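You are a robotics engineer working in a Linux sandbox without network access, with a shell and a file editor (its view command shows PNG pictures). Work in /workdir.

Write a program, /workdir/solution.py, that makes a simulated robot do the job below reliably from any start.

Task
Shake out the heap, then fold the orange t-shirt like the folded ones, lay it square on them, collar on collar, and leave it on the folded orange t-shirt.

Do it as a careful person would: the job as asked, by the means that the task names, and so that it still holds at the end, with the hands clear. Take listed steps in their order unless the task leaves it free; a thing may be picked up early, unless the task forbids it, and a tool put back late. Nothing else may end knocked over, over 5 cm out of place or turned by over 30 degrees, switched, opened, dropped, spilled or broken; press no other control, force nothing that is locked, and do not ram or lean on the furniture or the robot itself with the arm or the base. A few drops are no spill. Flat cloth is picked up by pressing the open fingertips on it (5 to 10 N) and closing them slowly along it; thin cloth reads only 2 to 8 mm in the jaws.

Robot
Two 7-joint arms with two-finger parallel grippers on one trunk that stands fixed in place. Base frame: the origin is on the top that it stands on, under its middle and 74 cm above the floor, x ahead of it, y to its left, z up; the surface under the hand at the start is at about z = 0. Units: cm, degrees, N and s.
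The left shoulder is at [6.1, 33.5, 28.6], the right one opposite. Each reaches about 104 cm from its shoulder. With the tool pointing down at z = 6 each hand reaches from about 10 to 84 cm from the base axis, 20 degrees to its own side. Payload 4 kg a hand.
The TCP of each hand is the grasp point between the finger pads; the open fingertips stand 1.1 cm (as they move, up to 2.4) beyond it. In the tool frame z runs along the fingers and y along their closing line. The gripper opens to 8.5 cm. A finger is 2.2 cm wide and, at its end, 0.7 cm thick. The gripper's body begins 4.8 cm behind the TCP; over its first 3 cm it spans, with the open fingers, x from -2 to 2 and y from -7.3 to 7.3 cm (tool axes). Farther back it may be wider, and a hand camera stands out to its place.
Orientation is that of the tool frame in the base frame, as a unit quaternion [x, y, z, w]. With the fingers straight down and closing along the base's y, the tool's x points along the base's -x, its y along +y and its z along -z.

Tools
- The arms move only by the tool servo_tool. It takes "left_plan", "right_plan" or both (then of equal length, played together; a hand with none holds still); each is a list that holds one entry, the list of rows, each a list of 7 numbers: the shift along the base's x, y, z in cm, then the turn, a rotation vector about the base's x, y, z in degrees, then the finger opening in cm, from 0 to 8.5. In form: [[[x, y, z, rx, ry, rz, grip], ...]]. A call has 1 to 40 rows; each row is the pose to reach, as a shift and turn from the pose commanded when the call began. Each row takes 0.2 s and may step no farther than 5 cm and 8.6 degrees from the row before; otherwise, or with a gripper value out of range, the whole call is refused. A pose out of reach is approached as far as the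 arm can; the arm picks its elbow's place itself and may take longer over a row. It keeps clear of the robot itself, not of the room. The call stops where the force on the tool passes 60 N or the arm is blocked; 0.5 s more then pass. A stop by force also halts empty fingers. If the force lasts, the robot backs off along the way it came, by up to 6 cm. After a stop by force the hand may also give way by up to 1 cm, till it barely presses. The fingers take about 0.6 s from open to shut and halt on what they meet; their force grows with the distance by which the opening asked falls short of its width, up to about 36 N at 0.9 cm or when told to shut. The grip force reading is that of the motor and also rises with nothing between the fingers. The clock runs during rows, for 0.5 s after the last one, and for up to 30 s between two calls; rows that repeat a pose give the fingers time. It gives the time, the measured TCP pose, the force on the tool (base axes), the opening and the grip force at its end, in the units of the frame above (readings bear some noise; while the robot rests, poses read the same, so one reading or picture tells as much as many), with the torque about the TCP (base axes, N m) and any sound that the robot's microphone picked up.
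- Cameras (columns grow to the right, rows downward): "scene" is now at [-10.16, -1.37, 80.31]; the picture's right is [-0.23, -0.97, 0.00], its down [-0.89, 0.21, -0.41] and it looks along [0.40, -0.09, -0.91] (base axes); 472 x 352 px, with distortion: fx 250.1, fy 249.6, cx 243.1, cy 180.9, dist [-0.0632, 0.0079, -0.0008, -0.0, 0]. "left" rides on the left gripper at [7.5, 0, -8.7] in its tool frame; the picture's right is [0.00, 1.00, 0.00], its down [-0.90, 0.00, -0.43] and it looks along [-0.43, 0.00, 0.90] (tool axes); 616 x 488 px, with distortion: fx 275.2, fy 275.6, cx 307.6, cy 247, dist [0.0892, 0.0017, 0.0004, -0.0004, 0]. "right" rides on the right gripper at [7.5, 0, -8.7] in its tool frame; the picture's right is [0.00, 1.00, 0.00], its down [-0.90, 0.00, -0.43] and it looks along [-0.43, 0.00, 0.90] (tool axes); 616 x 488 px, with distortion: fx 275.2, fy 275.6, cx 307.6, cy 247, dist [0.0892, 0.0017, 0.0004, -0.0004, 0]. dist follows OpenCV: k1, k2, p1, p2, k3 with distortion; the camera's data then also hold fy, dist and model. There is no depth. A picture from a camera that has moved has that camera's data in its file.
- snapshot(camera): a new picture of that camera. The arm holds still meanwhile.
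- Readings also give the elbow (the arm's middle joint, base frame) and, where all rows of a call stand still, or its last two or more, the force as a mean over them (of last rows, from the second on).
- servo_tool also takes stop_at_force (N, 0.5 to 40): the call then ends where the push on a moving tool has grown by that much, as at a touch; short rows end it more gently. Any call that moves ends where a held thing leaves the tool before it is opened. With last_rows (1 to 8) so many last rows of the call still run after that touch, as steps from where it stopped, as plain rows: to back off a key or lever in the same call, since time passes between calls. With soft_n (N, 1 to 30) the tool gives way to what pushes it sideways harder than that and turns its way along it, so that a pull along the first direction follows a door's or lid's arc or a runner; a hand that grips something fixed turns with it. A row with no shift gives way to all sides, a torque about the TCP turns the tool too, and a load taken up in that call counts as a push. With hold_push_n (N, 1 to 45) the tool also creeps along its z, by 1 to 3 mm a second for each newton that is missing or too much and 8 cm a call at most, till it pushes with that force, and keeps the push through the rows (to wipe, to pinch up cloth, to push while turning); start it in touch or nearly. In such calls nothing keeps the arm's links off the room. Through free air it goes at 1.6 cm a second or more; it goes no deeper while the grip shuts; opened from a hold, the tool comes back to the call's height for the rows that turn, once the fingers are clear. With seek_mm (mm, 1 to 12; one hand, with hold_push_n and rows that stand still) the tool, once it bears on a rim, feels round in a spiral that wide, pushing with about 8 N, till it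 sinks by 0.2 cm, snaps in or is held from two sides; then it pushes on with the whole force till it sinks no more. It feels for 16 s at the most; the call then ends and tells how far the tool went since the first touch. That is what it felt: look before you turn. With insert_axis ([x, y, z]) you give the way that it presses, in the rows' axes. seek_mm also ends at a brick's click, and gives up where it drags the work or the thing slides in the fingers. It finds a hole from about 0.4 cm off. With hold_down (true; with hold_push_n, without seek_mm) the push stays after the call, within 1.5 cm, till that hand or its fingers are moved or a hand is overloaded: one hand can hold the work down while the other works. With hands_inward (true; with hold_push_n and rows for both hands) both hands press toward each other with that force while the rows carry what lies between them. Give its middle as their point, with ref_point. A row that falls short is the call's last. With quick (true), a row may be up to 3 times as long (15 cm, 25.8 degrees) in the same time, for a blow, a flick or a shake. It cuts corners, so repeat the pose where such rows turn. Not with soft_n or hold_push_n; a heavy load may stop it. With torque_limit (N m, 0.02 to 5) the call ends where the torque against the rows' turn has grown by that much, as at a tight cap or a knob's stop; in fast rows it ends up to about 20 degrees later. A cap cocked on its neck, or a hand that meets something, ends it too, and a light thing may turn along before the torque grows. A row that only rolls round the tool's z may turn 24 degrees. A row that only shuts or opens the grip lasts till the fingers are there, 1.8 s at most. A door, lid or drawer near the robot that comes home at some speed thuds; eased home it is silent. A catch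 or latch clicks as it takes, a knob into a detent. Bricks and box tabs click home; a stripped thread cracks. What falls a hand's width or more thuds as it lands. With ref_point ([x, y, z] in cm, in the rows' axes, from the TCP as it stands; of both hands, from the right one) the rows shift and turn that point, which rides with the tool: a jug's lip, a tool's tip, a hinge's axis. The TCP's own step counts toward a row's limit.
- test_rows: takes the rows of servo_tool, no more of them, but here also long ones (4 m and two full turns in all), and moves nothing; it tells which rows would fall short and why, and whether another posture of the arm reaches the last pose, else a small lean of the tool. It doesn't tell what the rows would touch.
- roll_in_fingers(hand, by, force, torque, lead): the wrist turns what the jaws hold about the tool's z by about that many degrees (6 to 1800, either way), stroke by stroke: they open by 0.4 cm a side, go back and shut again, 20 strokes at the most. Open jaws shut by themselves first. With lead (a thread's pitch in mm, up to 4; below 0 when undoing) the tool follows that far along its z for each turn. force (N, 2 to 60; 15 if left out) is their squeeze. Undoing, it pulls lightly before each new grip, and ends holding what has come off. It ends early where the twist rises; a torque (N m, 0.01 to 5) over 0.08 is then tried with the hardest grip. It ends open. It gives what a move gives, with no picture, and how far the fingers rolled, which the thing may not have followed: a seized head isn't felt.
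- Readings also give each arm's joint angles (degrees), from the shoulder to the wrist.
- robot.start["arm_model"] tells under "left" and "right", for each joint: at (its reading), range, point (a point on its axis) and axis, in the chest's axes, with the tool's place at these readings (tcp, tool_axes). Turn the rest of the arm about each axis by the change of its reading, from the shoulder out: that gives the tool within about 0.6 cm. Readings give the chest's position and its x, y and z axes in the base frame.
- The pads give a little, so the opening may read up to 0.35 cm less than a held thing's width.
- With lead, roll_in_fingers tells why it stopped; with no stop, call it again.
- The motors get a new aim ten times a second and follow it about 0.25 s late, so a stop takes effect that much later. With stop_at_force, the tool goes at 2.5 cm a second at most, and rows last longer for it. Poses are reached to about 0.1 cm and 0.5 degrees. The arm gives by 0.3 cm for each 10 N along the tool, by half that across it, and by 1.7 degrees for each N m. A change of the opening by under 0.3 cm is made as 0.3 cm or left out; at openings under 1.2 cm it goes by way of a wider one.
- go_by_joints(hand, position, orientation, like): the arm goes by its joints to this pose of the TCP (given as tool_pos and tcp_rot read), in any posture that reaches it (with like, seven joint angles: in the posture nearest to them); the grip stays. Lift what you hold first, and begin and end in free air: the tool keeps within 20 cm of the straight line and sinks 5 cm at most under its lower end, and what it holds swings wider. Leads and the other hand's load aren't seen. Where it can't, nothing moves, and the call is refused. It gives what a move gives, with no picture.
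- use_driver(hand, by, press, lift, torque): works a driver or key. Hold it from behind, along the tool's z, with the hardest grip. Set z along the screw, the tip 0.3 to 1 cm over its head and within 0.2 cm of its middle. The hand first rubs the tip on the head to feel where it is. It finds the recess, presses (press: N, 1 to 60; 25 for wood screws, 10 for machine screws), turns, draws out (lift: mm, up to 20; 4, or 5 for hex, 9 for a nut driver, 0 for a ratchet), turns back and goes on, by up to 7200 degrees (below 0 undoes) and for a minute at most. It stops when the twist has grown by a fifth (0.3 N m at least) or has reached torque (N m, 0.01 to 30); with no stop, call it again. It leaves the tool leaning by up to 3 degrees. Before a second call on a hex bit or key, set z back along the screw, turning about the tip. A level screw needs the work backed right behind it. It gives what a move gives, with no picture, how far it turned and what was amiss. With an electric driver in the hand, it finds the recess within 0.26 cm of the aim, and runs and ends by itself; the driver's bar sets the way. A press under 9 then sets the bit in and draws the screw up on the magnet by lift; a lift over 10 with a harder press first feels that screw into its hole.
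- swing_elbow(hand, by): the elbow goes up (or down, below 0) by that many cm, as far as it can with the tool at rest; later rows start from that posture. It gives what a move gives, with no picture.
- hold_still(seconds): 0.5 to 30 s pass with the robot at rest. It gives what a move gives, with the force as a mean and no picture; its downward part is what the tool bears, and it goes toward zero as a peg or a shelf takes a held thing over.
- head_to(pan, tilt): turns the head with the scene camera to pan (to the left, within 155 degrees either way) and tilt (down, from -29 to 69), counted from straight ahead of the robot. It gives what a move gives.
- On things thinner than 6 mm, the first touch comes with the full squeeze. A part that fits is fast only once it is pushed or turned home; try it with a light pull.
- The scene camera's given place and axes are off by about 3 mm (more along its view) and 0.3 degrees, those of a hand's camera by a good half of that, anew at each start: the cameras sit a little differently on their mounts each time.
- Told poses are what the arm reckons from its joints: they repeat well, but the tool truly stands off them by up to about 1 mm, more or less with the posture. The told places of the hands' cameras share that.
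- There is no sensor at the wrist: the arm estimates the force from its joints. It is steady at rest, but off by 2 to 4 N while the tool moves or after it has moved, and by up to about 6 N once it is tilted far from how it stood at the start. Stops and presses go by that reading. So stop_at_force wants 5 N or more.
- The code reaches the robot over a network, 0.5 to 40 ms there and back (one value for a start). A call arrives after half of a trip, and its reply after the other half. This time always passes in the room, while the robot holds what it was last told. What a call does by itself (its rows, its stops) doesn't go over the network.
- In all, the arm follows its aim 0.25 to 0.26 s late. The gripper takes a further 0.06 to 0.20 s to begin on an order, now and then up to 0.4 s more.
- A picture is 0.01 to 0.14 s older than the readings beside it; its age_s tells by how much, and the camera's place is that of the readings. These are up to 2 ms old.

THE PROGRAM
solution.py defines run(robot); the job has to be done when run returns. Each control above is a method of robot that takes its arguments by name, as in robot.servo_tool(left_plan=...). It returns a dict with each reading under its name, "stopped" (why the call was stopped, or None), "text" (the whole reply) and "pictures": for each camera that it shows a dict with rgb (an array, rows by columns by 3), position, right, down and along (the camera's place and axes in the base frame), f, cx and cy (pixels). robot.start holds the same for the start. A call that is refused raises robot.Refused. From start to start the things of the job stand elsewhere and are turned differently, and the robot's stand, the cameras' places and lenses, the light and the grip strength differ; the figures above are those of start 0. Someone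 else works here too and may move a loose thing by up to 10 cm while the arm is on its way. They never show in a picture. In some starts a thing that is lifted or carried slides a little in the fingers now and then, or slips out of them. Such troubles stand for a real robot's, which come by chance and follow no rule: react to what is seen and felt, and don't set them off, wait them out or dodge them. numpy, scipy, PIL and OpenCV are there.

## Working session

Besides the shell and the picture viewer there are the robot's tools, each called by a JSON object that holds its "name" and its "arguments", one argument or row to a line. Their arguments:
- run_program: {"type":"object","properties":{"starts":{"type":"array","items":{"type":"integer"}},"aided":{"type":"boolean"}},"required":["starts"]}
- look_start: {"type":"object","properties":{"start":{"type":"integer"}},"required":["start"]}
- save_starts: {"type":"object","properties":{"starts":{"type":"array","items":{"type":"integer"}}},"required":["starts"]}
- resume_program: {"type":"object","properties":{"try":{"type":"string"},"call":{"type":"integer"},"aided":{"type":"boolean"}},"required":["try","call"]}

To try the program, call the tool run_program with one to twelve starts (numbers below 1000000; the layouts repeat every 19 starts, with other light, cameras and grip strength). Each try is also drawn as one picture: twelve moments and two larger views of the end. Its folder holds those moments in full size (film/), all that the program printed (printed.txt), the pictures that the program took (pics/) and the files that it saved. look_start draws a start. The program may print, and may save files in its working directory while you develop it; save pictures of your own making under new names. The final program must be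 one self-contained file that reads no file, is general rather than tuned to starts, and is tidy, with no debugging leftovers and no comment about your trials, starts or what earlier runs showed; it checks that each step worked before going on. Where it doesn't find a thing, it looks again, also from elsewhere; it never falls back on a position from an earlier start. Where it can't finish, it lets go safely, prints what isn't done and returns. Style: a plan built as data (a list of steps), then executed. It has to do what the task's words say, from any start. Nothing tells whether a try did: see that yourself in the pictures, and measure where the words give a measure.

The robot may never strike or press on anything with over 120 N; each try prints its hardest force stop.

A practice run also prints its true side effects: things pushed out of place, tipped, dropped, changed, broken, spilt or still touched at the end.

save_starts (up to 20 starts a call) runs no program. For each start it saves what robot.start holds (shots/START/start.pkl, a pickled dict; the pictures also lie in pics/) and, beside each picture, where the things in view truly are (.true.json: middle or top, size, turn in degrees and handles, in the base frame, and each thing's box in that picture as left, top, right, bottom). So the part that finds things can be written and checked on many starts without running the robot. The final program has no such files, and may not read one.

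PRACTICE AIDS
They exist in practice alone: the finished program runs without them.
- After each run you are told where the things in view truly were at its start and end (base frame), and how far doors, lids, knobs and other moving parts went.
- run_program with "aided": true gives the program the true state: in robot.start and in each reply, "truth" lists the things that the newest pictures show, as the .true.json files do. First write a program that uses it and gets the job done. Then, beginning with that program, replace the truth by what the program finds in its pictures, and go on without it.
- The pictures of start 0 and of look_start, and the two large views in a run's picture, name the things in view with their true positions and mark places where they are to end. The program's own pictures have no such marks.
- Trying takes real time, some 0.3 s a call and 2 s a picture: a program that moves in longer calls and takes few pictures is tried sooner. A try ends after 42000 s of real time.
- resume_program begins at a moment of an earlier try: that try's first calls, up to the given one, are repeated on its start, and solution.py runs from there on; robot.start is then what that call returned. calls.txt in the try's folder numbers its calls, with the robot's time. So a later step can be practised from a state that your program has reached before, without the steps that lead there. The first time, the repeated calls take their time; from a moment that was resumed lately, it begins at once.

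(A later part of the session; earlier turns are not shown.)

```bash
cd /workdir; sed -n 520,1010p dev/sol.py
```

```text
        outward = unit(level(point - self.shoulder[hand]))
        return self.aim(hand, level(point) + UP * height, 0.3 * outward - UP, np.cross(UP, rot.apply(LEFT)), grip)

    def overhead(self, hand, target, height):
        """The pose that puts this hand's camera over the target."""
        camera = unit(unit(level(target - self.shoulder[hand])) + AHEAD)
        fingers = 0.18 * camera - UP
        rot = self.aim(hand, level(target) + UP * (height - 9) - camera * 6, fingers, camera).rot
        return self.aim(hand, level(target) + UP * height - rot.apply(HAND_CAMERA), fingers, camera, 8.5)

    def hover(self, hand, point, camera, height=20):
        """The pose before point from which the hand looks at it and then goes to pinch there."""
        rot = self.flat_rotation(hand, point, camera)
        fingers = rot.apply(UP)
        return self.aim(hand, point + fingers * height / fingers[2], fingers, np.cross(UP, rot.apply(LEFT)), PINCH_GAP)

    def pinch(self, spots, *approach):
        """Press the open fingertips on the cloth and close them along it; spots: point and camera side."""
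        rots = {h: self.flat_rotation(h, *spots[h]) for h in spots}
        sunk = {h: 0.05 for h in spots}

        def touch(gap, up=0.0, **extra):
            return {**extra, **{h: Pose(spots[h][0] - rot.apply([0, 0, fingertip(gap)])
                                        + UP * (up - sunk[h] + abs(rot.apply(AHEAD)[2])), rot, gap)
                                for h, rot in rots.items()}}

        free = {h: self.push(h) for h in spots}
        self.swift(*approach, touch(PINCH_GAP, 7), touch(PINCH_GAP, 2, rows=1), touch(PINCH_GAP, pace=1.05))
        for _ in range(6):
            push = {h: self.push(h) - free[h] for h in spots}
            note("push", push)  #D
            if all(2.5 < force < 14 for force in push.values()):
                break
            for hand, force in push.items():
                sunk[hand] += np.clip((8 - force) * 0.03, -1, 0.25)
            self.move(touch(PINCH_GAP))
        self.move(touch(3), touch(1.5), touch(0, 0.1))
        return self.took(*spots)

    def took(self, *hands):
        full = {h for h in hands if self.state[h + "_finger_gap"] > EMPTY_GAP}
        self.holding |= full
        return full == set(hands)

    def letting_go(self, hands, shift, gap=PINCH_GAP, start=None):
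        """The ways that open these hands where they are and then draw them off the cloth."""
        start = start or self.pose
        return [{"rows": 3, **{h: Pose(grip=gap) for h in hands}},
                {"pace": 4.8, **{h: Pose(start[h].point + shift) for h in hands}}]


# ---------------------------------------------------------------- the job

class Job:
    """The steps of the job and what they hand on to each other."""

    def __init__(self, robot):
        self.arms = Arms(robot)
        self.pile = None                 # the frame of the pile's top shirt
        self.shirt = None                # the frame of the shirt while it lies spread
        self.hold = {}                   # the places of the pattern that the hands hold
        self.cameras = {}                # the sides on which the hands' cameras ride while they carry it

    def beside_pile(self, x, offset):
        """The table point at this x that lies by offset to the left of the pile's middle line."""
        point = self.pile.at(offset, 0.0)
        return level(point + self.pile.v * (x - point[0]) / self.pile.v[0])

    def pair(self, x, y, z, span, lean=0.6, cameras=None, **extra):
        """Both hands side by side, span apart, their fingers leaning ahead."""
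        way = dict(extra)
        for hand, side in SIDE.items():
            point = np.array([x, y + side * span / 2, z], float)
            point[2] = max(z, 2.5 + PILE_HEIGHT * over_pile(self.pile, point, 5))
            inward = 0.35 - 0.014 * max(0, side * point[1] - 42)
            way[hand] = self.arms.bearing(hand, point, AHEAD * lean - LEFT * side * inward - UP,
                                          cameras and cameras[hand])
        return way

    def make_ready(self):
        """Leave the shirt in one hand at most, and bring the free hands up to where they see the table."""
        arms = self.arms
        arms.holding = set(sorted(h for h in arms.holding if arms.state[h + "_finger_gap"] > EMPTY_GAP)[:1])
        for hand in sorted(set(HANDS) - arms.holding):
            if arms.pose[hand].grip < 8.5 or arms.pose[hand].point[2] < 20:
                arms.swift(*arms.letting_go([hand], UP * max(0, 24 - arms.pose[hand].point[2])), {hand: Pose(grip=8.5)})
            arms.unwind(hand, arms.overhead(hand, np.array([44, 48.0 * SIDE[hand], 0]), 55))
        for hand in list(arms.holding):
            point = arms.pose[hand].point
            arms.carry({hand: Pose(point + UP * max(0, 25 - point[2]))})
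            arms.unwind(hand, arms.aim(hand, np.array([42, point[1], 45]), 0.3 * AHEAD - UP))

    def find_pile(self):
        arms = self.arms
        if self.pile is not None:
            return
        anywhere = Frame(np.array([42, 0, PILE_HEIGHT]), LEFT, -AHEAD)
        for camera, pan in (("scene", 0), ("scene", -30), ("scene", 30), ("right", 30), ("left", 30)):
            arms.robot.head_to(pan=pan, tilt=58)
            pile, score = match_pile(arms.picture(camera), anywhere, 55, 30)
            note("pile", pile.origin, float(np.degrees(np.arctan2(-pile.u[0], pile.u[1]))), score)  #D
            if score > 0.75:
                break
        else:
            raise Setback("the pile is not in sight")
        arms.swift({"right": arms.overhead("right", pile.at(0.0, 1.0), 58)})
        self.pile = pile
        self.track_pile(arms.picture("right"), 0)
        arms.robot.head_to(pan=8, tilt=41)

    def track_pile(self, picture, least):
        """Follow the pile if the picture shows that it has moved by more than least."""
        pile, score = match_pile(picture, self.pile, 13, 15)
        note("pile", pile.origin, float(np.degrees(np.arctan2(-pile.u[0], pile.u[1]))), score, frames_apart(pile, self.pile))  #D
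        if score > 0.7 and frames_apart(pile, self.pile) > least:
            self.pile = pile

    def find_shirt(self):
        """The middle of the shirt where it lies beside the pile, or None."""
        best, most = None, 60
        for camera in (*HANDS, "scene"):
            mask, points = loose_cloth(self.arms.picture(camera), self.pile, np.array([35.0, 0, 0]), (42, 110), 1)
            if mask.sum() > most:
                best, most = level(points[mask > 0].mean(0)), mask.sum()
        return best

    def find_loose_end(self, hand, middle, inset):
        """A point on the end that sticks out farthest from the heap, seen twice alike from above."""
        arms, spot, post = self.arms, None, middle
        for height in (55, 46, 46, 46):
            line = level(post - arms.shoulder[hand])
            post = post + unit(line) * max(0, 27 - np.linalg.norm(line))
            arms.swift({hand: arms.overhead(hand, post, height), OTHER[hand]: self.aside(OTHER[hand])})
            mask, points = loose_cloth(arms.picture(hand), self.pile, middle, (40, 45), 4)
            if not mask.any():
                return None
            middle, merit = heap_shape(mask, points, 4)
            before, spot = spot, outer_corner(mask, points, 4, merit, inset)
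            note("edge", middle, spot)  #D
            if spot is None or before is not None and np.linalg.norm(spot - before) < 3:
                break
            post = (middle + spot) / 2
        return spot

    def take_edge(self):
        arms = self.arms
        for attempt in range(5):
            if arms.holding:
                return
            middle = self.find_shirt()
            if middle is None and not self.hold:
                raise Setback("the shirt is not in sight")
            hand = "left" if middle is None or middle[1] > -10 else "right"
            if middle is None:
                spot = self.pile.at(10.0 - 5 * attempt, 12.0 - attempt, 0.8)
            else:
                spot = self.find_loose_end(hand, middle, 2 + 0.3 * attempt)
            if spot is not None:
                camera = spot - arms.shoulder[hand]
                self.hold = {hand: SLEEVE_TIP * (SIDE[hand], 1)}
                if arms.pinch({hand: (spot + 0.2 * UP, camera)},
                              {hand: arms.hover(hand, spot, camera, 19), OTHER[hand]: self.aside(OTHER[hand])}):
                    return
                arms.swift({hand: arms.hover(hand, spot, camera, 19)})
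            arms.swift({hand: self.aside(hand)})
        raise Setback("the shirt could not be pinched")

    def handy_side(self, hand, point, axis):
        """That end of the axis on which the hand's camera rides with less of a roll of the wrist."""
        return axis * (1 if axis @ (point - self.arms.shoulder[hand]) > 0 else -1)

    def aside(self, hand):
        return self.arms.aim(hand, np.array([42, 42.0 * SIDE[hand], 42]), AHEAD * 0.4 - UP, grip=8.5)

    def take_lowest(self, holder):
        """Hang the shirt from one hand, take its lowest tip with the other and spread it out."""
        arms, taker, side = self.arms, OTHER[holder], SIDE[holder]
        own, beyond = (self.beside_pile(42, offset * side)[1] * side for offset in (27, -38))
        foot = np.array([42, side * (np.clip(own, 8, 34) if own + beyond < 24 else min(beyond, 8)), 0])
        line = level(foot - arms.shoulder[holder])
        foot, toward = foot + unit(line) * max(0, 44 - np.linalg.norm(line)), LEFT * side

        def viewing(tip, back, aside=0.0):
            return arms.aim(taker, tip + UP * 6 - toward * back + AHEAD * aside, toward - 0.15 * UP, -toward, 8.5)

        def reaching(tip, back):
            fingers = unit(toward + UP * np.clip((tip[2] - 17) / 28, -0.15, 0.4))
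            return arms.aim(taker, tip + UP * 1.4 - fingers * back, fingers, -toward, 8.5)

        def hanging(height):
            return arms.aim(holder, foot + UP * height, unit(line) + UP * (height - 100) / 25)

        start, height, tip = arms.pose[holder].point, 95, foot + UP * 21
        for hand in HANDS:
            if arms.pose[hand].point[2] > 25:
                arms.ease(hand)
        ways = [{holder: hanging(height), taker: viewing(tip, 19, 17)}]
        if start[2] < 30:
            ways[:0] = [{holder: Pose(start + UP * 7)},
                        {holder: arms.aim(holder, foot + UP * 36, [0.3, 0, -1]), taker: viewing(tip + UP * 5, 32, 17)}]
        for _ in range(6):
            arms.carry(*ways)
            arms.wait(0.8)
            pictures = [arms.picture(taker)]
            tip = hanging_tip([*pictures, arms.picture("scene")], arms.tip(holder), self.pile)
            note("tip", tip)  #D
            if tip is None or tip[2] > 28:
                height = max(45, height - (20 if tip is None else tip[2] - 20))
                ways = [{holder: hanging(height), taker: viewing(foot + UP * 20, 19, 17)}]
                continue
            if tip[2] < 17:
                arms.swift({taker: viewing(foot + UP * max(tip[2], 13), 19, 17)})
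                pictures = [arms.picture(taker)]
            ways = [{taker: viewing(foot + UP * max(tip[2], 13), 19, 17)}]
            arms.swift({taker: viewing(level(tip + foot) / 2 + UP * max(tip[2], 13), 16)})
            pictures.append(arms.picture(taker))
            tip = hanging_tip([*pictures, arms.picture("scene")], arms.tip(holder), self.pile)
            note("tip", tip)  #D
            if tip is None:
                continue
            tip = sharpened_tip(pictures, tip)
            note("tip", tip)  #D
            arms.move({taker: reaching(tip, 11)}, {taker: reaching(tip, -0.3)}, {}, {taker: Pose(grip=0), "rows": 3})
            if arms.took(taker):
                break
            ways[:0] = [{taker: reaching(tip, 15)}]
        else:
            raise Setback("the hanging shirt could not be gripped")
        length = arms.span()
        arms.carry(self.pair(*SHOW, min(length - 2, LONGEST_SPAN), 1.2), {})
        self.look_at_hold(min(length + 3, LONGEST_SPAN))

    def look_at_hold(self, widest):
        """Draw the shirt taut between the hands and read from its look where they hold it."""
        arms = self.arms
        for tries_left in (3, 2, 1, 0):
            picture = arms.picture("scene")
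            sag, span = ridge_sag(picture, arms.tip("left"), arms.tip("right")), arms.span()
            note("sag", sag, span)  #D
            if sag < 0.08 * span or span > widest - 1 or not tries_left:
                break
            slack = 8 * sag ** 2 / (3 * span)
            arms.move(self.pair(*SHOW, min(span + np.clip(slack, 1, 8), widest), 1.2, rows=2), {})
        self.track_pile(picture, 4)
        hold, score = read_hold(picture, self.pile, arms.tip("left"), arms.tip("right"), sag, self.hold)
        note("hold", hold, score)  #D
        self.hold = hold if score > 0.7 else {}

    def at_sleeve(self, hand):
        u, v = self.hold[hand]
        return u * SIDE[hand] > 19 and v > -8

    def at_sleeve_tips(self, leeway):
        """Whether both sleeves are held so far out and up that the shirt hangs smooth."""
        return (bool(self.hold) and self.arms.span() > SLEEVE_SPAN - 1.5 * leeway
                and all(np.all(self.hold[h] * (SIDE[h], 1) > SLEEVE_END - leeway) for h in HANDS))

    def hang_of(self, places):
        """How far from the left hand and how deep these places of the pattern hang."""
        line = unit(self.hold["right"] - self.hold["left"])
        return (places - self.hold["left"]) @ line, abs((places - self.hold["left"]) @ [-line[1], line[0]])

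    def next_regrip(self):
        """The hand whose own sleeve hangs lowest, clear of the hem, and can be taken next; or None."""
        for hand in self.hold:
            place = SLEEVE_TIP * (SIDE[hand], 1)
            _, depths = self.hang_of(np.array([place, place * (-1, 1), HALF_OUTLINE[-1], np.multiply(HALF_OUTLINE[-1], (-1, 1))]))
            if not self.at_sleeve(hand) and depths[0] > max(depths[1:]) + 6:
                return hand
        return None

    def regrip(self, hand):
        """Trail the shirt on the table so that this hand's sleeve lies bare, and take it by its tip."""
        arms, place, way = self.arms, SLEEVE_TIP * (SIDE[hand], 1), SLEEVE_WAY * (SIDE[hand], 1)
        along, depth = self.hang_of(place)
        span = arms.span()
        along *= span / np.linalg.norm(self.hold["left"] - self.hold["right"])
        y = min(self.beside_pile(42, WORK_PLACE)[1], arms.shoulder[hand][1] + 79 - span / 2 + along)
        spot = np.array([47, y + span / 2 - along, 0])
        arms.move(self.pair(spot[0] + 24, y, depth + 13, span, 1.2, pace=6.5), self.pair(spot[0] + 7, y, depth + 1, span, 0.8),
                  self.pair(spot[0] - 27, y, max(7, depth - 27), span, 0.1),
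                  self.pair(spot[0] - 29, y, 8, span, 0), pace=5.5, turn=10)
        camera = spot - arms.shoulder[hand]
        arms.swift(*arms.letting_go([hand], UP * 9, 6), {hand: arms.hover(hand, spot, camera, 26)})
        arms.ease(hand)

        line = unit(self.hold["right"] - self.hold["left"])
        down = unit(place - self.hold["left"] - line * ((place - self.hold["left"]) @ line))
        outward = unit(AHEAD * (way @ down + 0.3) - LEFT * (way @ line))
        for height in (30, 26):
            mask, points = loose_cloth(arms.picture(hand), self.pile, spot, (16, 16), 4)
            corner = outer_corner(mask, points, 4, points @ outward, 1.8)
            note("corner", corner, "expected", spot, outward)  #D
            if corner is not None and arms.pinch({hand: (corner, self.handy_side(hand, corner, np.cross(outward, UP)))}):
                break
            arms.swift({hand: arms.hover(hand, spot, camera, height)})
        else:
            raise Setback("the sleeve could not be pinched")
        self.hold[hand] = place - 2.5 * way
        length = np.linalg.norm(self.hold["left"] - self.hold["right"])
        span = min(arms.span(), 0.88 * length)
        arms.carry({hand: Pose(arms.pose[hand].point + UP * 8)},
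                   self.pair(42, y * 0.6, 40, 0.85 * span, 0.4), self.pair(*SHOW, span, 1.2), {})
        self.look_at_hold(length if self.at_sleeve(OTHER[hand]) else 0.88 * length)

    def take_sleeves(self):
        """Change the hold, hand by hand, till each hand has the end of its own sleeve."""
        arms, kept = self.arms, None
        for attempt in range(10):
            if len(arms.holding) == 1:
                newest = OTHER[min(arms.holding)]
                self.hold.pop(newest, None)
                self.take_lowest(OTHER[newest])
            else:
                newest, kept = self.next_regrip(), None
                self.regrip(newest)
            if self.at_sleeve_tips(leeway=attempt / 3):
                return
            if not self.next_regrip():
                outermost = max(self.hold, key=lambda h: hang_length(self.hold[h]) + 20 * self.at_sleeve(h), default=newest)
                kept = outermost if outermost != kept else newest
                arms.carry(*arms.letting_go([OTHER[kept]], LEFT * SIDE[kept] * -8, 8.5))
        raise Setback("the sleeves were not found")

    def shake(self):
        span = self.arms.span()
        up, down = (self.pair(x, 4, z, span - 3, 1.2, rows=1) for x, z in ((54, 81), (48, 70)))
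        self.arms.move(*[up, {}, down, {}] * 2, self.pair(*SHOW, span, 1.2, rows=3), pace=14, turn=20)
        self.arms.picture("scene")  #D

    def lay_open(self):
        arms = self.arms
        span = arms.span() - 1
        y = max(self.beside_pile(x, WORK_PLACE)[1] for x in (35, 52))
        arms.move(self.pair(61, y, 62, span, 1.2), self.pair(70, y, 55, span, 1.2, pace=3.5),
                  self.pair(62, y, 42, span, 1.0), self.pair(20.5, y, 5, span, 0.1), pace=5.5, turn=10)
        left, right = self.hold["left"], self.hold["right"]
        u = turned(LEFT, -np.degrees(np.arctan2(*(left - right)[::-1])))
        frame = Frame(level(arms.tip("left") + arms.tip("right")) / 2 + 0.2 * UP, u, turned(u, 90))
        self.shirt = frame._replace(origin=frame.at(*(left + right) / -2))

    def take_middle(self):
        arms = self.arms
        places = {h: np.array([22.0 * SIDE[h], CROSS_FOLD + 0.7]) for h in HANDS}
        spots = {h: level(self.shirt.at(*places[h])) for h in HANDS}
        self.cameras = {h: self.handy_side(h, spots[h] - LEFT * 8, LEFT) for h in HANDS}
        arms.swift(*arms.letting_go(HANDS, UP * 4, 6), {h: arms.risen(h, 20, PINCH_GAP) for h in HANDS})
        for hand in HANDS:
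            arms.unwind(hand, arms.hover(hand, spots[hand], self.cameras[hand], 24))
        arms.picture("scene")  #D
        for hand in HANDS:
            picture = arms.picture(hand)
            frame, _ = match(picture, OPEN, self.shirt, places[hand] - (0, 7), (9, 13), 10, range(-18, 19, 3), self.pile)
            frame, score = match(picture, OPEN, frame, places[hand] - (SIDE[hand], 2), (5, 7), 2, range(-6, 7, 2), self.pile, 4)
            spots[hand] = level(frame.at(*places[hand]))
            note("middle", hand, spots[hand], score, _)  #D
            if score < 0.82:
                raise Setback("the shirt does not lie open")
        across = unit(spots["left"] - spots["right"])
        if not arms.pinch({h: (spots[h], across * self.cameras[h][1]) for h in HANDS}):
            raise Setback("the shirt's sides could not be pinched")
        self.hold = places

    def lay_doubled(self):
        """Lay the shirt so that its left side fold lies on the bare table, within reach of both hands."""
        arms = self.arms
        middle, width = (arms.tip("left") + arms.tip("right")) / 2, 2 * self.hold["left"][0]
        span = np.clip(arms.span() - 0.5, 0.96 * width, 0.99 * width)
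        y = min(self.beside_pile(38, 40)[1], 20)
        if y < self.beside_pile(38, 28)[1]:
            y = min(self.beside_pile(x, -21.5)[1] for x in (28, 50))
        y -= SIDE_FOLD
        x = min(55, self.pile.at(0.0, CROSS_FOLD)[0] + 4)

        def line(x, y, z, lean, **extra):
            return self.pair(x, y, z, span, lean, self.cameras, **extra)

        arms.move({h: Pose(arms.pose[h].point + UP * 6) for h in HANDS}, line(middle[0] - 4, middle[1], 45, 0, pace=7),
                  line(x - 24, y, 45, 0), line(x - 34.5, y, 37, 0, pace=3), line(x, y, 2.5, -0.4), pace=5, turn=10)
        self.shirt = Frame(np.array([x + CROSS_FOLD, y, 0.3]), LEFT, -AHEAD)

    def take_side(self):
        arms = self.arms
        first, second = HANDS if self.shirt.origin[1] > self.pile.origin[1] else HANDS[::-1]
        near = "left" if self.pile.origin[1] < 3 else "right"
        self.hold = {near: np.array([SIDE_FOLD, 9.5]), OTHER[near]: np.array([SIDE_FOLD, -13.0])}
        arms.swift(*arms.letting_go(HANDS, UP * 5 + AHEAD, 3.5),
                   {h: arms.risen(h, 22, 8.5) for h in HANDS})
        arms.unwind(second, arms.overhead(second, self.pile.at(4.0 * SIDE[second], 1.0), 56))
        arms.unwind(first, arms.overhead(first, self.shirt.at(4.0 * SIDE[first], 1.0), 56))
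        arms.picture("scene")  #D
        self.track_pile(arms.picture(second), 2)
        picture = arms.picture(first)
        printed, clear = match_print(picture, self.shirt._replace(origin=level(self.shirt.origin) + UP), 6)
        frame, score = match(picture, DOUBLED, self.shirt._replace(origin=level(printed.origin) + 0.6 * UP),
                             (0.0, 1.0), (18, 22), (0, 3), np.arange(-7, 7.1, 0.7), self.pile, 4)
        note("doubled", frame.origin, frame.u, "expected", self.shirt.origin, score, "print", frame.place_of(printed.origin), printed.u, clear, frames_apart(frame, printed))  #D
        if score < 0.8 or clear < 0.15 or frames_apart(frame, printed) > 2.5:
            raise Setback("the shirt does not lie doubled")
        self.shirt = frame
        spots = {h: (level(frame.at(*self.hold[h])) + 0.1 * UP, -frame.v) for h in HANDS}
        arms.swift(*({h: arms.hover(h, *spots[h], 14)} for h in (first, second)))
        if not arms.pinch(spots):
            raise Setback("the doubled shirt could not be pinched")

    def lay_on_pile(self):
        """Lower the hanging shirt across the pile and back, so that both its sides end up underneath."""
        arms, pile = self.arms, self.pile

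        def bearing(hand, point, leans):
            """Fingers that lean across the held line twist it least; what the lean takes up is let down."""
            poses = [arms.bearing(hand, point, -UP - pile.u * lean * SIDE[hand], -pile.v) for lean in leans]
            twists = np.abs([pose.rot.apply(AHEAD)[2] for pose in poses])
            best = np.argmin(twists + 0.1 * np.array(leans))
            taken_up = 1.2 * twists[best] - 0.5 * poses[best].rot.apply(UP) @ pile.u
            return poses[best]._replace(point=poses[best].point - UP * taken_up)

        def line(u, up, leans=(0.65, 0.8, 1, 1.25, 1.5, 1.8), taut=0.975):
            return {h: bearing(h, pile.at(u, self.hold[h][1] * taut, up), leans) for h in HANDS}

        clear = {h: arms.bearing(h, self.shirt.at(*self.hold[h] * (1, 0.975), 30), -UP - LEFT * 0.4 * SIDE[h], AHEAD)
                 for h in HANDS}
        arms.move({h: Pose(arms.pose[h].point + UP * 6) for h in HANDS}, clear, line(9.4, 53))
        arms.wait(1.5)
        arms.picture("scene")  #D
        arms.move(line(-17.6, 26), line(12.2, 1.5, [0.2], 1))
        arms.picture("scene")  #D
        arms.swift(*arms.letting_go(HANDS, UP * 9 + pile.u * 3, 4))

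    def check(self):
        """See from above that the shirt lies square on the pile with nothing sticking out."""
        arms, pile = self.arms, self.pile
        arms.swift({h: self.aside(h) for h in HANDS})
        arms.unwind("right", arms.overhead("right", pile.at(0.0, 1.0), 58))
        picture = arms.picture("right")
        arms.picture("scene")  #D
        printed, clear = match_print(picture, pile._replace(origin=pile.origin + UP), 6)
        note("check", pile.place_of(printed.origin), printed.u, pile.u, clear, frames_apart(pile, printed), [overhang(picture, pile, m) for m in (1, 1.5, 2, 2.5)])  #D
        if clear < 0.15 or frames_apart(pile, printed) > 3:
            raise Setback("the shirt does not lie square on the pile")
        if overhang(picture, pile, 2) > 1:
            raise Setback("the shirt sticks out over the pile")

    def let_go(self):
        """Put down what is still held beside the pile and take the hands away."""
        arms = self.arms
        for _ in range(3):
            try:
                self.make_ready()
                for hand in list(arms.holding):
                    spot = self.beside_pile(40, WORK_PLACE)
                    arms.carry({hand: arms.aim(hand, spot + UP * 75)}, {hand: arms.aim(hand, spot + UP * 14)})
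                    arms.carry(*arms.letting_go([hand], UP * 20, 8.5))
                return
            except Setback as setback:
                print("while letting go:", setback)


PLAN = [
    ("free the hands", Job.make_ready),
    ("find the pile", Job.find_pile),
    ("take the shirt by its edge", Job.take_edge),
    ("take it by both sleeves", Job.take_sleeves),
    ("shake it out", Job.shake),
    ("lay it open", Job.lay_open),
    ("take it by its middle", Job.take_middle),
    ("lay it down doubled", Job.lay_doubled),
    ("take it along one side", Job.take_side),
    ("fold it onto the pile", Job.lay_on_pile),
    ("check it", Job.check),
]


def run(robot):
    job = Job(robot)
    for _ in range(MAX_ROUNDS):
        for done, (name, step) in enumerate(PLAN):
            print("==", name)  #D
            try:
                step(job)
            except (Setback, robot.Refused) as setback:
                print(f"could not {name}: {setback}")
                break
        else:
            print("the shirt lies folded on the pile")
            return
        if job.arms.state["time_s"] > MAX_SECONDS:
            break
    job.let_go()
    print("not done:", "; ".join(name for name, _ in PLAN[done:]))
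```

```bash
cd /workdir; for r in 011_start14 012_start23 013_start20 013_start35 016_start19 016_start30 017_start25 017_start49; do echo "######## $r"; awk '/== take it along one side/{p=1} /== check/{p=0} p' runs/$r/printed.txt | grep -v "^TEST" | cut -c1-170 | tail -42 | sed -e 's/ q\[.*//' ; done | head -400
```

```text
######## 011_start14
== take it along one side
[1934s sim 90.7] 13 rows  
   l [28.7, 3.1, 42.2] F[1.1, -0.6, -1.4] gap 8.53
   r [42.0, -42.0, 41.9] F[-1.0, -0.5, 0.8] gap 8.53
[1936s sim ] snap scene  T [[25.4, -30.4, 0.7], [25.9, 7.9, 0.1], [34.2, 16.0, 0.1], [29.6, -37.6, 6.7]] [18.0, -10.9, 0.2] 0.49
[1936s sim ] snap left  T [[25.4, -30.4, 0.7], [25.9, 7.9, 0.1], [34.2, 16.0, 0.1], [29.6, -37.6, 6.7]] [18.0, -10.9, 0.2] 0.49
doubled [35.6, -10.22, 0.3] [-0.03, 1.0, 0.0] expected [34.2, -9.62, 0.3] 0.73
[1945s sim 94.8] 11 rows  
   l [25.8, 3.2, 14.1] F[0.5, 0.5, -0.9] gap 4.54
   r [48.5, 3.8, 14.2] F[-0.2, 0.6, 1.5] gap 4.54
[1964s sim 96.1] 4 rows  
   l [25.8, 3.2, 2.6] F[-1.0, 1.6, 14.7] gap 4.64
   r [48.6, 3.8, 2.6] F[-1.8, -1.3, 8.9] gap 4.61
push {'left': 15.6, 'right': 7.4}
[1988s sim 96.8] 1 rows  
   l [25.8, 3.2, 2.6] F[-0.1, 0.5, 6.8] gap 4.61
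   r [48.6, 3.8, 2.6] F[-1.6, -1.3, 8.6] gap 4.61
push {'left': 7.7, 'right': 7.1}
[2091s sim 98.0] 3 rows  
   l [25.8, 3.1, 2.9] F[1.4, 0.1, 2.4] gap 0.68
   r [48.6, 3.9, 2.9] F[0.2, -0.4, 6.2] gap 0.76
== fold it onto the pile
[2285s sim 102.2] 15 rows  
   l [35.3, -18.9, 59.2] F[2.8, -0.9, -1.7] gap 0.47
   r [57.5, -18.0, 59.0] F[-1.0, 0.7, 0.3] gap 0.47
[2288s sim ] snap scene  T [[32.6, -18.4, 20.2], [34.1, -20.5, 48.2], [42.0, -17.4, 38.5], [42.8, -20.1, 10.2]] [28.7, -23.8, 45.0] 0.07
[2442s sim 106.4] 18 rows  
   l [36.0, -22.8, 7.4] F[0.7, -2.5, 0.3] gap 0.47
   r [58.7, -20.0, 7.3] F[0.2, -0.2, 6.0] gap 0.47
[2444s sim ] snap scene  T [[35.0, -36.4, 4.1], [35.2, -30.5, 4.8], [44.6, -40.8, 4.9], [42.7, -26.2, 4.0]] [30.3, -36.4, 4.1] 0.27
[2579s sim 109.9] 5 rows  
   l [35.5, -19.8, 16.2] F[0.3, 0.1, -1.6] gap 3.96
   r [58.1, -17.1, 16.0] F[-0.9, 0.9, -0.6] gap 4.0
######## 012_start23
== take it along one side
[2671s sim 106.3] 7 rows  
   l [47.7, -5.1, 27.9] F[-2.8, -0.8, 0.3] gap 8.5
   r [47.7, -48.5, 24.3] F[0.1, -3.3, 1.8] gap 8.46
[2685s sim 112.5] joints  
   l [37.2, 14.6, 46.2] F[-1.0, 0.2, 0.5] gap 8.5
   r [47.7, -48.5, 24.3] F[0.0, -3.3, 1.7] gap 8.46
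[2700s sim 119.8] joints  
   l [37.2, 14.6, 46.2] F[-1.1, 0.2, 0.7] gap 8.5
   r [30.9, -31.0, 46.2] F[1.0, -3.2, -2.4] gap 8.46
[2701s sim ] snap scene  T [[25.0, -50.0, -1.4], [30.0, -6.2, 0.2], [32.9, -4.1, 4.3], [35.8, -50.8, -10.5]] [22.1, -26.1, 0.2] 0.47
[2703s sim ] snap left  T [[25.0, -50.0, -1.4], [30.0, -6.2, 0.2], [32.9, -4.1, 4.3], [35.8, -50.8, -10.5]] [22.1, -26.1, 0.2] 0.47
pile [43.55, 9.09, 3.7] -4.3 0.79 0.0
[2704s sim ] snap right  T [[25.0, -50.0, -1.4], [30.0, -6.2, 0.2], [32.9, -4.1, 4.3], [35.8, -50.8, -10.5]] [22.1, -26.1, 0.2] 0.47
doubled [39.37, -26.04, 0.3] [0.0, 1.0, 0.0] expected [37.7, -26.7, 0.3] 0.97 print [0.0, 0.0] [-0.02, 1.0, 0.0] 0.31 0.41
[2712s sim 123.6] 10 rows  
   l [52.5, -12.3, 14.2] F[-2.1, -0.5, 0.3] gap 4.52
   r [29.9, -12.3, 14.0] F[1.6, -2.0, 0.0] gap 4.49
[2734s sim 125.0] 4 rows  
   l [52.6, -12.4, 2.7] F[-0.3, 1.3, 6.9] gap 4.56
   r [29.9, -12.2, 2.5] F[-2.2, -1.4, 13.0] gap 4.6
push {'left': 6.6000000000000005, 'right': 13.0}
[2798s sim 126.7] 3 rows  
   l [52.6, -12.4, 3.0] F[-1.5, -0.8, 5.0] gap 0.62
   r [29.9, -12.2, 2.8] F[1.5, -4.1, 7.3] gap 0.51
== fold it onto the pile
[2929s sim 130.9] 17 rows  
   l [57.2, 25.5, 59.2] F[-3.9, 1.1, 0.7] gap 0.55
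   r [35.1, 24.4, 59.0] F[4.7, -3.3, -1.7] gap 0.43
[2931s sim ] snap scene  T [[34.9, 32.7, 18.8], [33.5, 28.3, 50.0], [41.4, 30.2, 39.1], [45.3, 29.1, 9.9]] [29.1, 26.3, 44.1] 0.08
[3072s sim 135.2] 18 rows  
   l [57.7, 20.8, 7.5] F[-2.3, -2.9, 5.2] gap 0.55
   r [35.2, 21.8, 7.3] F[1.2, -5.1, 2.8] gap 0.39
[3074s sim ] snap scene  T [[31.9, 12.8, 4.1], [31.9, 16.9, 4.9], [39.5, 4.1, 5.4], [43.2, 19.6, 4.0]] [27.4, 10.7, 4.1] 0.25
[3190s sim 138.9] 5 rows  
   l [57.8, 24.0, 16.0] F[-1.5, -0.1, 0.2] gap 4.06
   r [35.2, 24.9, 16.1] F[-0.3, -1.8, -0.5] gap 4.02
######## 013_start20
== take it along one side
[1654s sim 104.7] 8 rows  
   l [55.6, 0.3, 22.1] F[0.2, -0.9, -1.2] gap 8.48
   r [55.8, -43.0, 21.9] F[-0.8, 0.6, -1.1] gap 8.51
[1665s sim 110.5] joints  
   l [41.3, 19.8, 46.2] F[0.7, -1.1, -2.3] gap 8.48
   r [55.8, -43.0, 21.9] F[-0.7, 0.6, -1.2] gap 8.51
[1683s sim 118.9] joints  
   l [41.3, 19.8, 46.2] F[0.6, -1.1, -2.3] gap 8.48
   r [31.0, -26.1, 46.1] F[0.3, 0.6, -1.3] gap 8.51
[1684s sim ] snap scene  T [[27.6, -37.8, -6.8], [28.4, -3.7, 0.2], [34.0, 0.8, 0.1], [36.2, -40.8, -15.8]] [22.5, -21.1, 0.2] 0.43
[1685s sim ] snap left  T [[27.6, -37.8, -6.8], [28.4, -3.7, 0.2], [34.0, 0.8, 0.1], [36.2, -40.8, -15.8]] [22.5, -21.1, 0.2] 0.43
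pile [47.68, 14.82, 3.7] -10.0 0.8 0.63
[1687s sim ] snap right  T [[27.6, -37.8, -6.8], [28.4, -3.7, 0.2], [34.0, 0.8, 0.1], [36.2, -40.8, -15.8]] [22.5, -21.1, 0.2] 0.43
doubled [39.67, -20.25, 0.3] [-0.03, 1.0, 0.0] expected [37.7, -21.33, 0.3] 0.96 print [-0.25, -0.0] [-0.04, 1.0, 0.0] 0.32 0.63
[1693s sim 121.8] 10 rows  
   l [52.3, -6.6, 14.2] F[0.3, -0.1, -0.4] gap 4.48
   r [29.8, -7.0, 14.1] F[-1.4, -0.4, 0.1] gap 4.51
[1732s sim 123.7] 4 rows  
   l [52.4, -6.5, 2.6] F[-1.0, 1.1, 7.8] gap 4.56
   r [29.9, -6.8, 2.5] F[-1.9, -0.2, 14.2] gap 4.93
push {'left': 8.2, 'right': 14.1}
[1753s sim 124.5] 1 rows  
   l [52.4, -6.5, 2.6] F[-1.0, 1.1, 7.9] gap 4.56
   r [29.9, -6.9, 2.7] F[-1.2, 0.8, 8.3] gap 4.56
push {'left': 8.3, 'right': 8.200000000000001}
[1795s sim 125.8] 3 rows  
   l [52.4, -6.7, 2.9] F[0.3, -0.8, 5.2] gap 0.56
   r [29.8, -7.0, 3.0] F[-0.2, 1.5, 4.9] gap 0.76
== fold it onto the pile
[1931s sim 129.9] 17 rows  
   l [61.9, 29.8, 58.8] F[-0.5, 1.4, -0.9] gap 0.53
   r [40.1, 30.4, 58.7] F[0.1, 0.9, -2.5] gap 0.67
[1934s sim ] snap scene  T [[40.3, 40.1, 19.1], [39.1, 35.6, 49.7], [47.3, 35.7, 39.8], [50.3, 35.1, 9.5]] [35.7, 31.1, 43.8] 0.09
[2085s sim 134.2] 18 rows  
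   l [62.4, 25.1, 7.4] F[-1.8, -4.1, 4.6] gap 0.56
   r [40.0, 28.2, 7.4] F[-0.2, -1.5, 4.5] gap 0.67
[2088s sim ] snap scene  T [[35.1, 18.2, 4.1], [35.4, 22.1, 4.1], [42.7, 11.0, 5.6], [47.5, 24.6, 4.0]] [31.1, 17.7, 4.1] 0.26
[2217s sim 137.9] 5 rows  
   l [62.8, 28.1, 16.0] F[0.0, -1.0, -1.5] gap 4.0
   r [40.4, 31.0, 16.1] F[-1.5, 0.2, -1.5] gap 4.03
######## 013_start35
== take it along one side
[1639s sim 101.9] 8 rows  
   l [51.5, -12.9, 21.8] F[1.0, -1.3, -2.1] gap 8.47
   r [51.6, -55.9, 22.0] F[0.2, 0.4, -0.3] gap 8.51
[1652s sim 108.4] joints  
   l [22.9, 7.6, 46.1] F[1.3, -0.4, -1.6] gap 8.47
   r [51.6, -55.9, 22.0] F[0.1, 0.4, -0.3] gap 8.51
[1665s sim 114.5] joints  
   l [22.9, 7.6, 46.1] F[1.3, -0.4, -1.6] gap 8.47
   r [26.8, -38.0, 46.1] F[0.0, -1.1, -0.8] gap 8.51
[1666s sim ] snap scene  T [[21.6, -53.5, -3.4], [25.9, -17.0, 0.1], [28.3, -11.0, 4.0], [31.3, -55.6, -12.9]] [17.6, -33.5, 0.2] 0.45
[1667s sim ] snap left  T [[21.6, -53.5, -3.4], [25.9, -17.0, 0.1], [28.3, -11.0, 4.0], [31.3, -55.6, -12.9]] [17.6, -33.5, 0.2] 0.45
pile [29.64, 1.03, 3.7] 9.3 0.77 0.63
[1669s sim ] snap right  T [[21.6, -53.5, -3.4], [25.9, -17.0, 0.1], [28.3, -11.0, 4.0], [31.3, -55.6, -12.9]] [17.6, -33.5, 0.2] 0.45
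doubled [34.59, -33.24, 0.3] [0.0, 1.0, 0.0] expected [33.59, -34.57, 0.3] 0.97 print [0.0, 0.0] [-0.02, 1.0, 0.0] 0.32 0.41
[1674s sim 117.6] 10 rows  
   l [25.1, -19.5, 14.1] F[0.2, 0.2, -1.1] gap 4.48
   r [47.6, -19.5, 14.1] F[-0.3, -0.8, -1.6] gap 4.51
[1696s sim 118.9] 4 rows  
   l [25.1, -19.6, 2.8] F[-0.9, 2.1, 12.3] gap 4.62
   r [47.6, -19.4, 2.6] F[-0.9, -1.0, 9.0] gap 4.59
push {'left': 13.4, 'right': 10.6}
[1752s sim 120.7] 3 rows  
   l [25.2, -19.7, 3.1] F[0.8, -0.8, 9.3] gap 0.67
   r [47.6, -19.5, 2.8] F[0.4, -0.7, 6.1] gap 0.41
== fold it onto the pile
[1898s sim 125.7] 22 rows  
   l [17.3, 17.4, 57.3] F[8.9, 1.2, -2.5] gap 0.52
   r [39.2, 18.1, 59.3] F[-7.9, -3.8, -0.5] gap 0.41
[1900s sim ] snap scene  T [[17.1, 22.3, 21.4], [21.5, 17.4, 50.9], [22.5, 16.1, 41.5], [21.0, 9.5, 12.2]] [15.9, 18.8, 46.3] 0.1
[2127s sim 132.4] 31 rows  
   l [18.7, 11.9, 7.3] F[1.5, -2.1, 5.2] gap 0.52
   r [40.6, 15.5, 7.3] F[-1.2, -5.2, 5.5] gap 0.41
[2129s sim ] snap scene  T [[21.5, 4.5, 4.7], [18.7, 3.2, 4.4], [27.3, -4.4, 5.4], [25.2, 7.3, 4.0]] [13.1, -1.5, 4.1] 0.27
[2248s sim 135.2] 5 rows  
   l [18.1, 14.9, 16.1] F[1.2, -0.3, -0.3] gap 4.0
   r [40.0, 18.4, 16.1] F[0.3, -1.0, -1.5] gap 4.0
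######## 016_start19
== take it along one side
[3567s sim 126.3] 8 rows  
   l [55.7, 9.6, 22.0] F[-0.2, 0.6, -0.5] gap 8.53
   r [55.8, -34.9, 22.0] F[-0.2, -0.1, 0.2] gap 8.48
[3583s sim 133.2] joints  
   l [55.7, 9.6, 22.0] F[-0.3, 0.6, -0.4] gap 8.53
   r [33.8, -42.8, 46.1] F[0.8, 0.8, 0.5] gap 8.48
[3602s sim 141.3] joints  
   l [31.5, -6.0, 46.1] F[-0.8, 0.2, -0.2] gap 8.53
   r [33.8, -42.8, 46.1] F[0.7, 0.9, 0.5] gap 8.48
[3604s sim ] snap scene 
[3605s sim ] snap right 
pile [39.87, -39.49, 3.7] 11.4 0.76 0.47
[3606s sim ] snap left 
doubled [39.03, -7.71, 0.3] [0.0, 1.0, 0.0] expected [37.7, -12.71, 0.3] 0.83 print [-4.01, 0.43] [-0.02, 1.0, 0.0] 0.24 4.39
[3616s sim 145.3] 11 rows  
   l [29.5, 2.0, 14.2] F[-1.6, 0.6, 1.3] gap 4.52
   r [52.0, 1.9, 14.2] F[-0.6, 0.2, 2.0] gap 4.48
[3644s sim 146.7] 4 rows  
   l [29.5, 2.0, 2.6] F[-3.0, 2.1, 13.5] gap 4.61
   r [52.1, 2.0, 2.6] F[-2.2, 1.0, 9.0] gap 4.52
push {'left': 12.2, 'right': 7.0}
[3795s sim 148.9] 3 rows  
   l [29.6, 1.9, 3.0] F[-1.0, 1.1, 8.6] gap 0.64
   r [52.0, 2.0, 2.9] F[-0.3, 1.0, 5.7] gap 0.69
== fold it onto the pile
[4079s sim 153.4] 16 rows  
   l [28.2, -30.8, 58.0] F[-1.9, -1.4, -1.5] gap 0.52
   r [49.3, -28.9, 57.9] F[-0.1, 0.0, 0.0] gap 0.64
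[4204s sim ] snap scene 
[4437s sim 159.3] 17 rows  
   l [27.8, -29.4, 7.6] F[0.5, -2.9, 7.9] gap 0.48
   r [50.0, -25.4, 7.5] F[-0.8, -5.1, 10.7] gap 0.6
[4439s sim ] snap scene 
[4607s sim 162.9] 5 rows  
   l [27.1, -26.3, 16.1] F[-0.4, 2.0, 2.1] gap 3.96
   r [49.1, -22.4, 16.1] F[0.6, -0.2, 2.3] gap 4.0
######## 016_start30
== take it along one side
[5634s sim 213.8] 8 rows  
   l [55.7, 21.4, 22.0] F[0.5, -0.5, 1.0] gap 8.52
   r [55.8, -19.9, 21.8] F[2.7, 1.2, -0.1] gap 8.52
[5649s sim 219.0] joints  
   l [55.7, 21.4, 22.0] F[0.4, -0.5, 1.1] gap 8.52
   r [38.5, -32.0, 46.1] F[1.9, -0.4, -1.3] gap 8.52
[5673s sim 228.3] joints  
   l [31.2, 6.9, 46.1] F[0.4, -0.9, 0.5] gap 8.52
   r [38.5, -32.0, 46.1] F[1.7, -0.5, -1.3] gap 8.52
[5675s sim ] snap scene 
[5676s sim ] snap right 
pile [45.98, -28.3, 3.7] -10.6 0.71 0.9
[5677s sim ] snap left 
doubled [38.83, 5.75, 0.3] [0.03, 1.0, 0.0] expected [37.7, 0.8, 0.3] 0.87 print [-4.0, -0.32] [0.01, 1.0, 0.0] 0.25 4.36
[5689s sim 232.6] 12 rows  
   l [52.1, 15.2, 14.1] F[1.5, -1.1, 0.2] gap 4.52
   r [29.7, 15.7, 14.2] F[0.9, 1.8, -0.2] gap 4.52
[5734s sim 234.5] 4 rows  
   l [52.2, 15.2, 2.5] F[-1.6, -0.5, 10.5] gap 4.56
   r [29.8, 15.8, 2.7] F[0.4, 0.2, 7.9] gap 4.44
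push {'left': 10.3, 'right': 8.1}
[5787s sim 235.9] 3 rows  
   l [52.2, 15.2, 2.8] F[-0.7, -0.6, 7.5] gap 0.64
   r [29.8, 15.8, 2.9] F[-0.5, 2.5, 4.8] gap 0.56
== fold it onto the pile
[5963s sim 240.6] 17 rows  
   l [60.0, -19.8, 57.5] F[0.2, -1.6, 0.5] gap 0.52
   r [38.8, -18.1, 58.2] F[4.0, 0.5, -0.1] gap 0.48
[6034s sim ] snap scene 
[6205s sim 246.6] 17 rows  
   l [61.3, -18.3, 7.4] F[1.0, -2.5, 2.8] gap 0.52
   r [39.4, -14.8, 7.3] F[-0.2, -3.6, 6.4] gap 0.52
[6207s sim ] snap scene 
[6379s sim 250.2] 5 rows  
   l [61.9, -15.3, 16.1] F[1.2, -1.7, 1.2] gap 4.0
   r [40.0, -11.6, 16.1] F[0.3, -0.1, -0.4] gap 4.0
######## 017_start25
== take it along one side
[1641s sim 92.0] 8 rows  
   l [55.8, 24.5, 21.9] F[-1.8, 1.0, -1.3] gap 8.48
   r [55.6, -19.7, 22.0] F[-0.4, 1.9, 0.8] gap 8.51
[1651s sim 96.6] joints  
   l [55.8, 24.5, 21.9] F[-1.9, 1.1, -1.2] gap 8.51
   r [42.2, -27.7, 46.2] F[-0.3, 0.6, 0.1] gap 8.51
[1660s sim 100.5] joints  
   l [31.3, 8.4, 46.1] F[-0.7, 2.9, -2.2] gap 8.51
   r [42.3, -27.7, 46.2] F[-0.3, 0.5, 0.1] gap 8.51
[1661s sim ] snap scene 
[1662s sim ] snap right 
pile [48.55, -23.17, 3.7] 5.8 0.74 0.77
[1663s sim ] snap left 
doubled [39.73, 1.48, 0.6] [-0.02, 1.0, 0.0] expected [37.7, 2.38, 0.3] 0.97 print [-0.02, 0.0] [-0.03, 1.0, 0.0] 0.32 0.27
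[1673s sim 104.0] 11 rows  
   l [29.8, 15.0, 14.1] F[-0.8, 2.0, -1.5] gap 4.51
   r [52.4, 15.5, 14.0] F[-0.7, 0.3, 0.7] gap 4.51
[1709s sim 105.4] 4 rows  
   l [29.9, 15.0, 2.5] F[-1.7, 1.1, 12.7] gap 4.56
   r [52.5, 15.6, 2.6] F[-1.3, -1.1, 9.5] gap 4.56
push {'left': 14.2, 'right': 8.8}
[1758s sim 106.2] 1 rows  
   l [29.9, 15.0, 2.6] F[-1.1, 1.2, 8.4] gap 4.56
   r [52.5, 15.6, 2.6] F[-1.4, -0.6, 9.0] gap 4.56
push {'left': 9.9, 'right': 8.3}
[1853s sim 107.8] 3 rows  
   l [29.9, 15.0, 2.9] F[0.0, 1.9, 0.9] gap 0.32
   r [52.5, 15.6, 2.9] F[-0.7, 0.0, 5.7] gap 0.64
== fold it onto the pile
[2027s sim 112.3] 16 rows  
   l [38.7, -13.1, 58.0] F[-0.8, 2.7, -3.2] gap 0.32
   r [60.5, -14.5, 57.5] F[0.4, 1.2, -4.7] gap 0.56
[2117s sim ] snap scene 
[2298s sim 118.4] 17 rows  
   l [38.4, -11.2, 7.3] F[-1.1, -0.2, 0.1] gap 0.32
   r [61.0, -10.4, 7.5] F[-1.8, -2.8, 6.3] gap 0.51
[2301s sim ] snap scene 
[2433s sim 122.2] 5 rows  
   l [38.1, -8.3, 16.0] F[-1.9, 3.3, -0.8] gap 4.0
   r [60.7, -7.5, 16.1] F[-0.9, 1.8, 0.5] gap 4.03
######## 017_start49
== take it along one side
[1587s sim 94.5] 8 rows  
   l [55.7, 22.9, 21.9] F[1.6, 0.0, 1.4] gap 8.53
   r [55.8, -21.0, 21.9] F[-1.1, 1.7, -0.1] gap 8.48
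[1598s sim 98.8] joints  
   l [55.7, 22.9, 21.9] F[1.5, 0.0, 1.6] gap 8.53
   r [38.0, -31.8, 46.1] F[-0.8, 1.2, 0.0] gap 8.48
[1619s sim 108.2] joints  
   l [31.3, 7.1, 46.1] F[1.0, 0.3, -0.2] gap 8.53
   r [38.0, -31.8, 46.0] F[-0.4, 1.5, -0.1] gap 8.48
[1621s sim ] snap scene 
[1622s sim ] snap right 
pile [45.71, -28.04, 3.7] -11.4 0.71 0.56
[1623s sim ] snap left 
doubled [40.46, 0.81, 0.6] [-0.01, 1.0, 0.0] expected [37.7, 0.96, 0.3] 0.97 print [-0.01, 0.0] [-0.03, 1.0, 0.0] 0.3 0.54
[1633s sim 112.5] 11 rows  
   l [30.8, 14.4, 14.1] F[0.9, 0.6, 1.2] gap 4.52
   r [53.3, 14.7, 14.2] F[0.7, 0.8, 0.9] gap 4.48
[1650s sim 113.8] 4 rows  
   l [30.7, 14.4, 2.6] F[-1.4, 0.5, 16.8] gap 4.63
   r [53.4, 14.8, 2.6] F[-1.3, 1.2, 5.7] gap 4.52
push {'left': 15.600000000000001, 'right': 4.8}
[1673s sim 114.6] 1 rows  
   l [30.7, 14.4, 2.6] F[-0.5, 1.0, 12.2] gap 4.61
   r [53.4, 14.8, 2.6] F[-1.7, 1.1, 6.7] gap 4.52
push {'left': 11.0, 'right': 5.8}
[1811s sim 116.7] 3 rows  
   l [30.8, 14.4, 2.9] F[0.9, 0.5, 4.3] gap 0.69
   r [53.4, 14.7, 2.9] F[0.1, 1.4, 5.3] gap 0.8
== fold it onto the pile
[1994s sim 121.7] 18 rows  
   l [39.1, -15.2, 57.5] F[-1.3, 0.4, -0.8] gap 0.32
   r [59.7, -23.4, 58.0] F[-0.4, 3.9, -1.1] gap 0.43
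[2063s sim ] snap scene 
[2256s sim 127.7] 17 rows  
   l [39.2, -13.7, 7.3] F[-0.5, -1.1, 3.8] gap 0.32
   r [61.0, -19.4, 7.4] F[-0.4, -2.5, 4.7] gap 0.43
[2258s sim ] snap scene 
[2398s sim 131.2] 5 rows  
   l [39.8, -10.8, 16.0] F[1.4, 2.9, -1.5] gap 4.0
   r [61.7, -16.6, 16.2] F[0.1, 2.2, -0.2] gap 4.05
```

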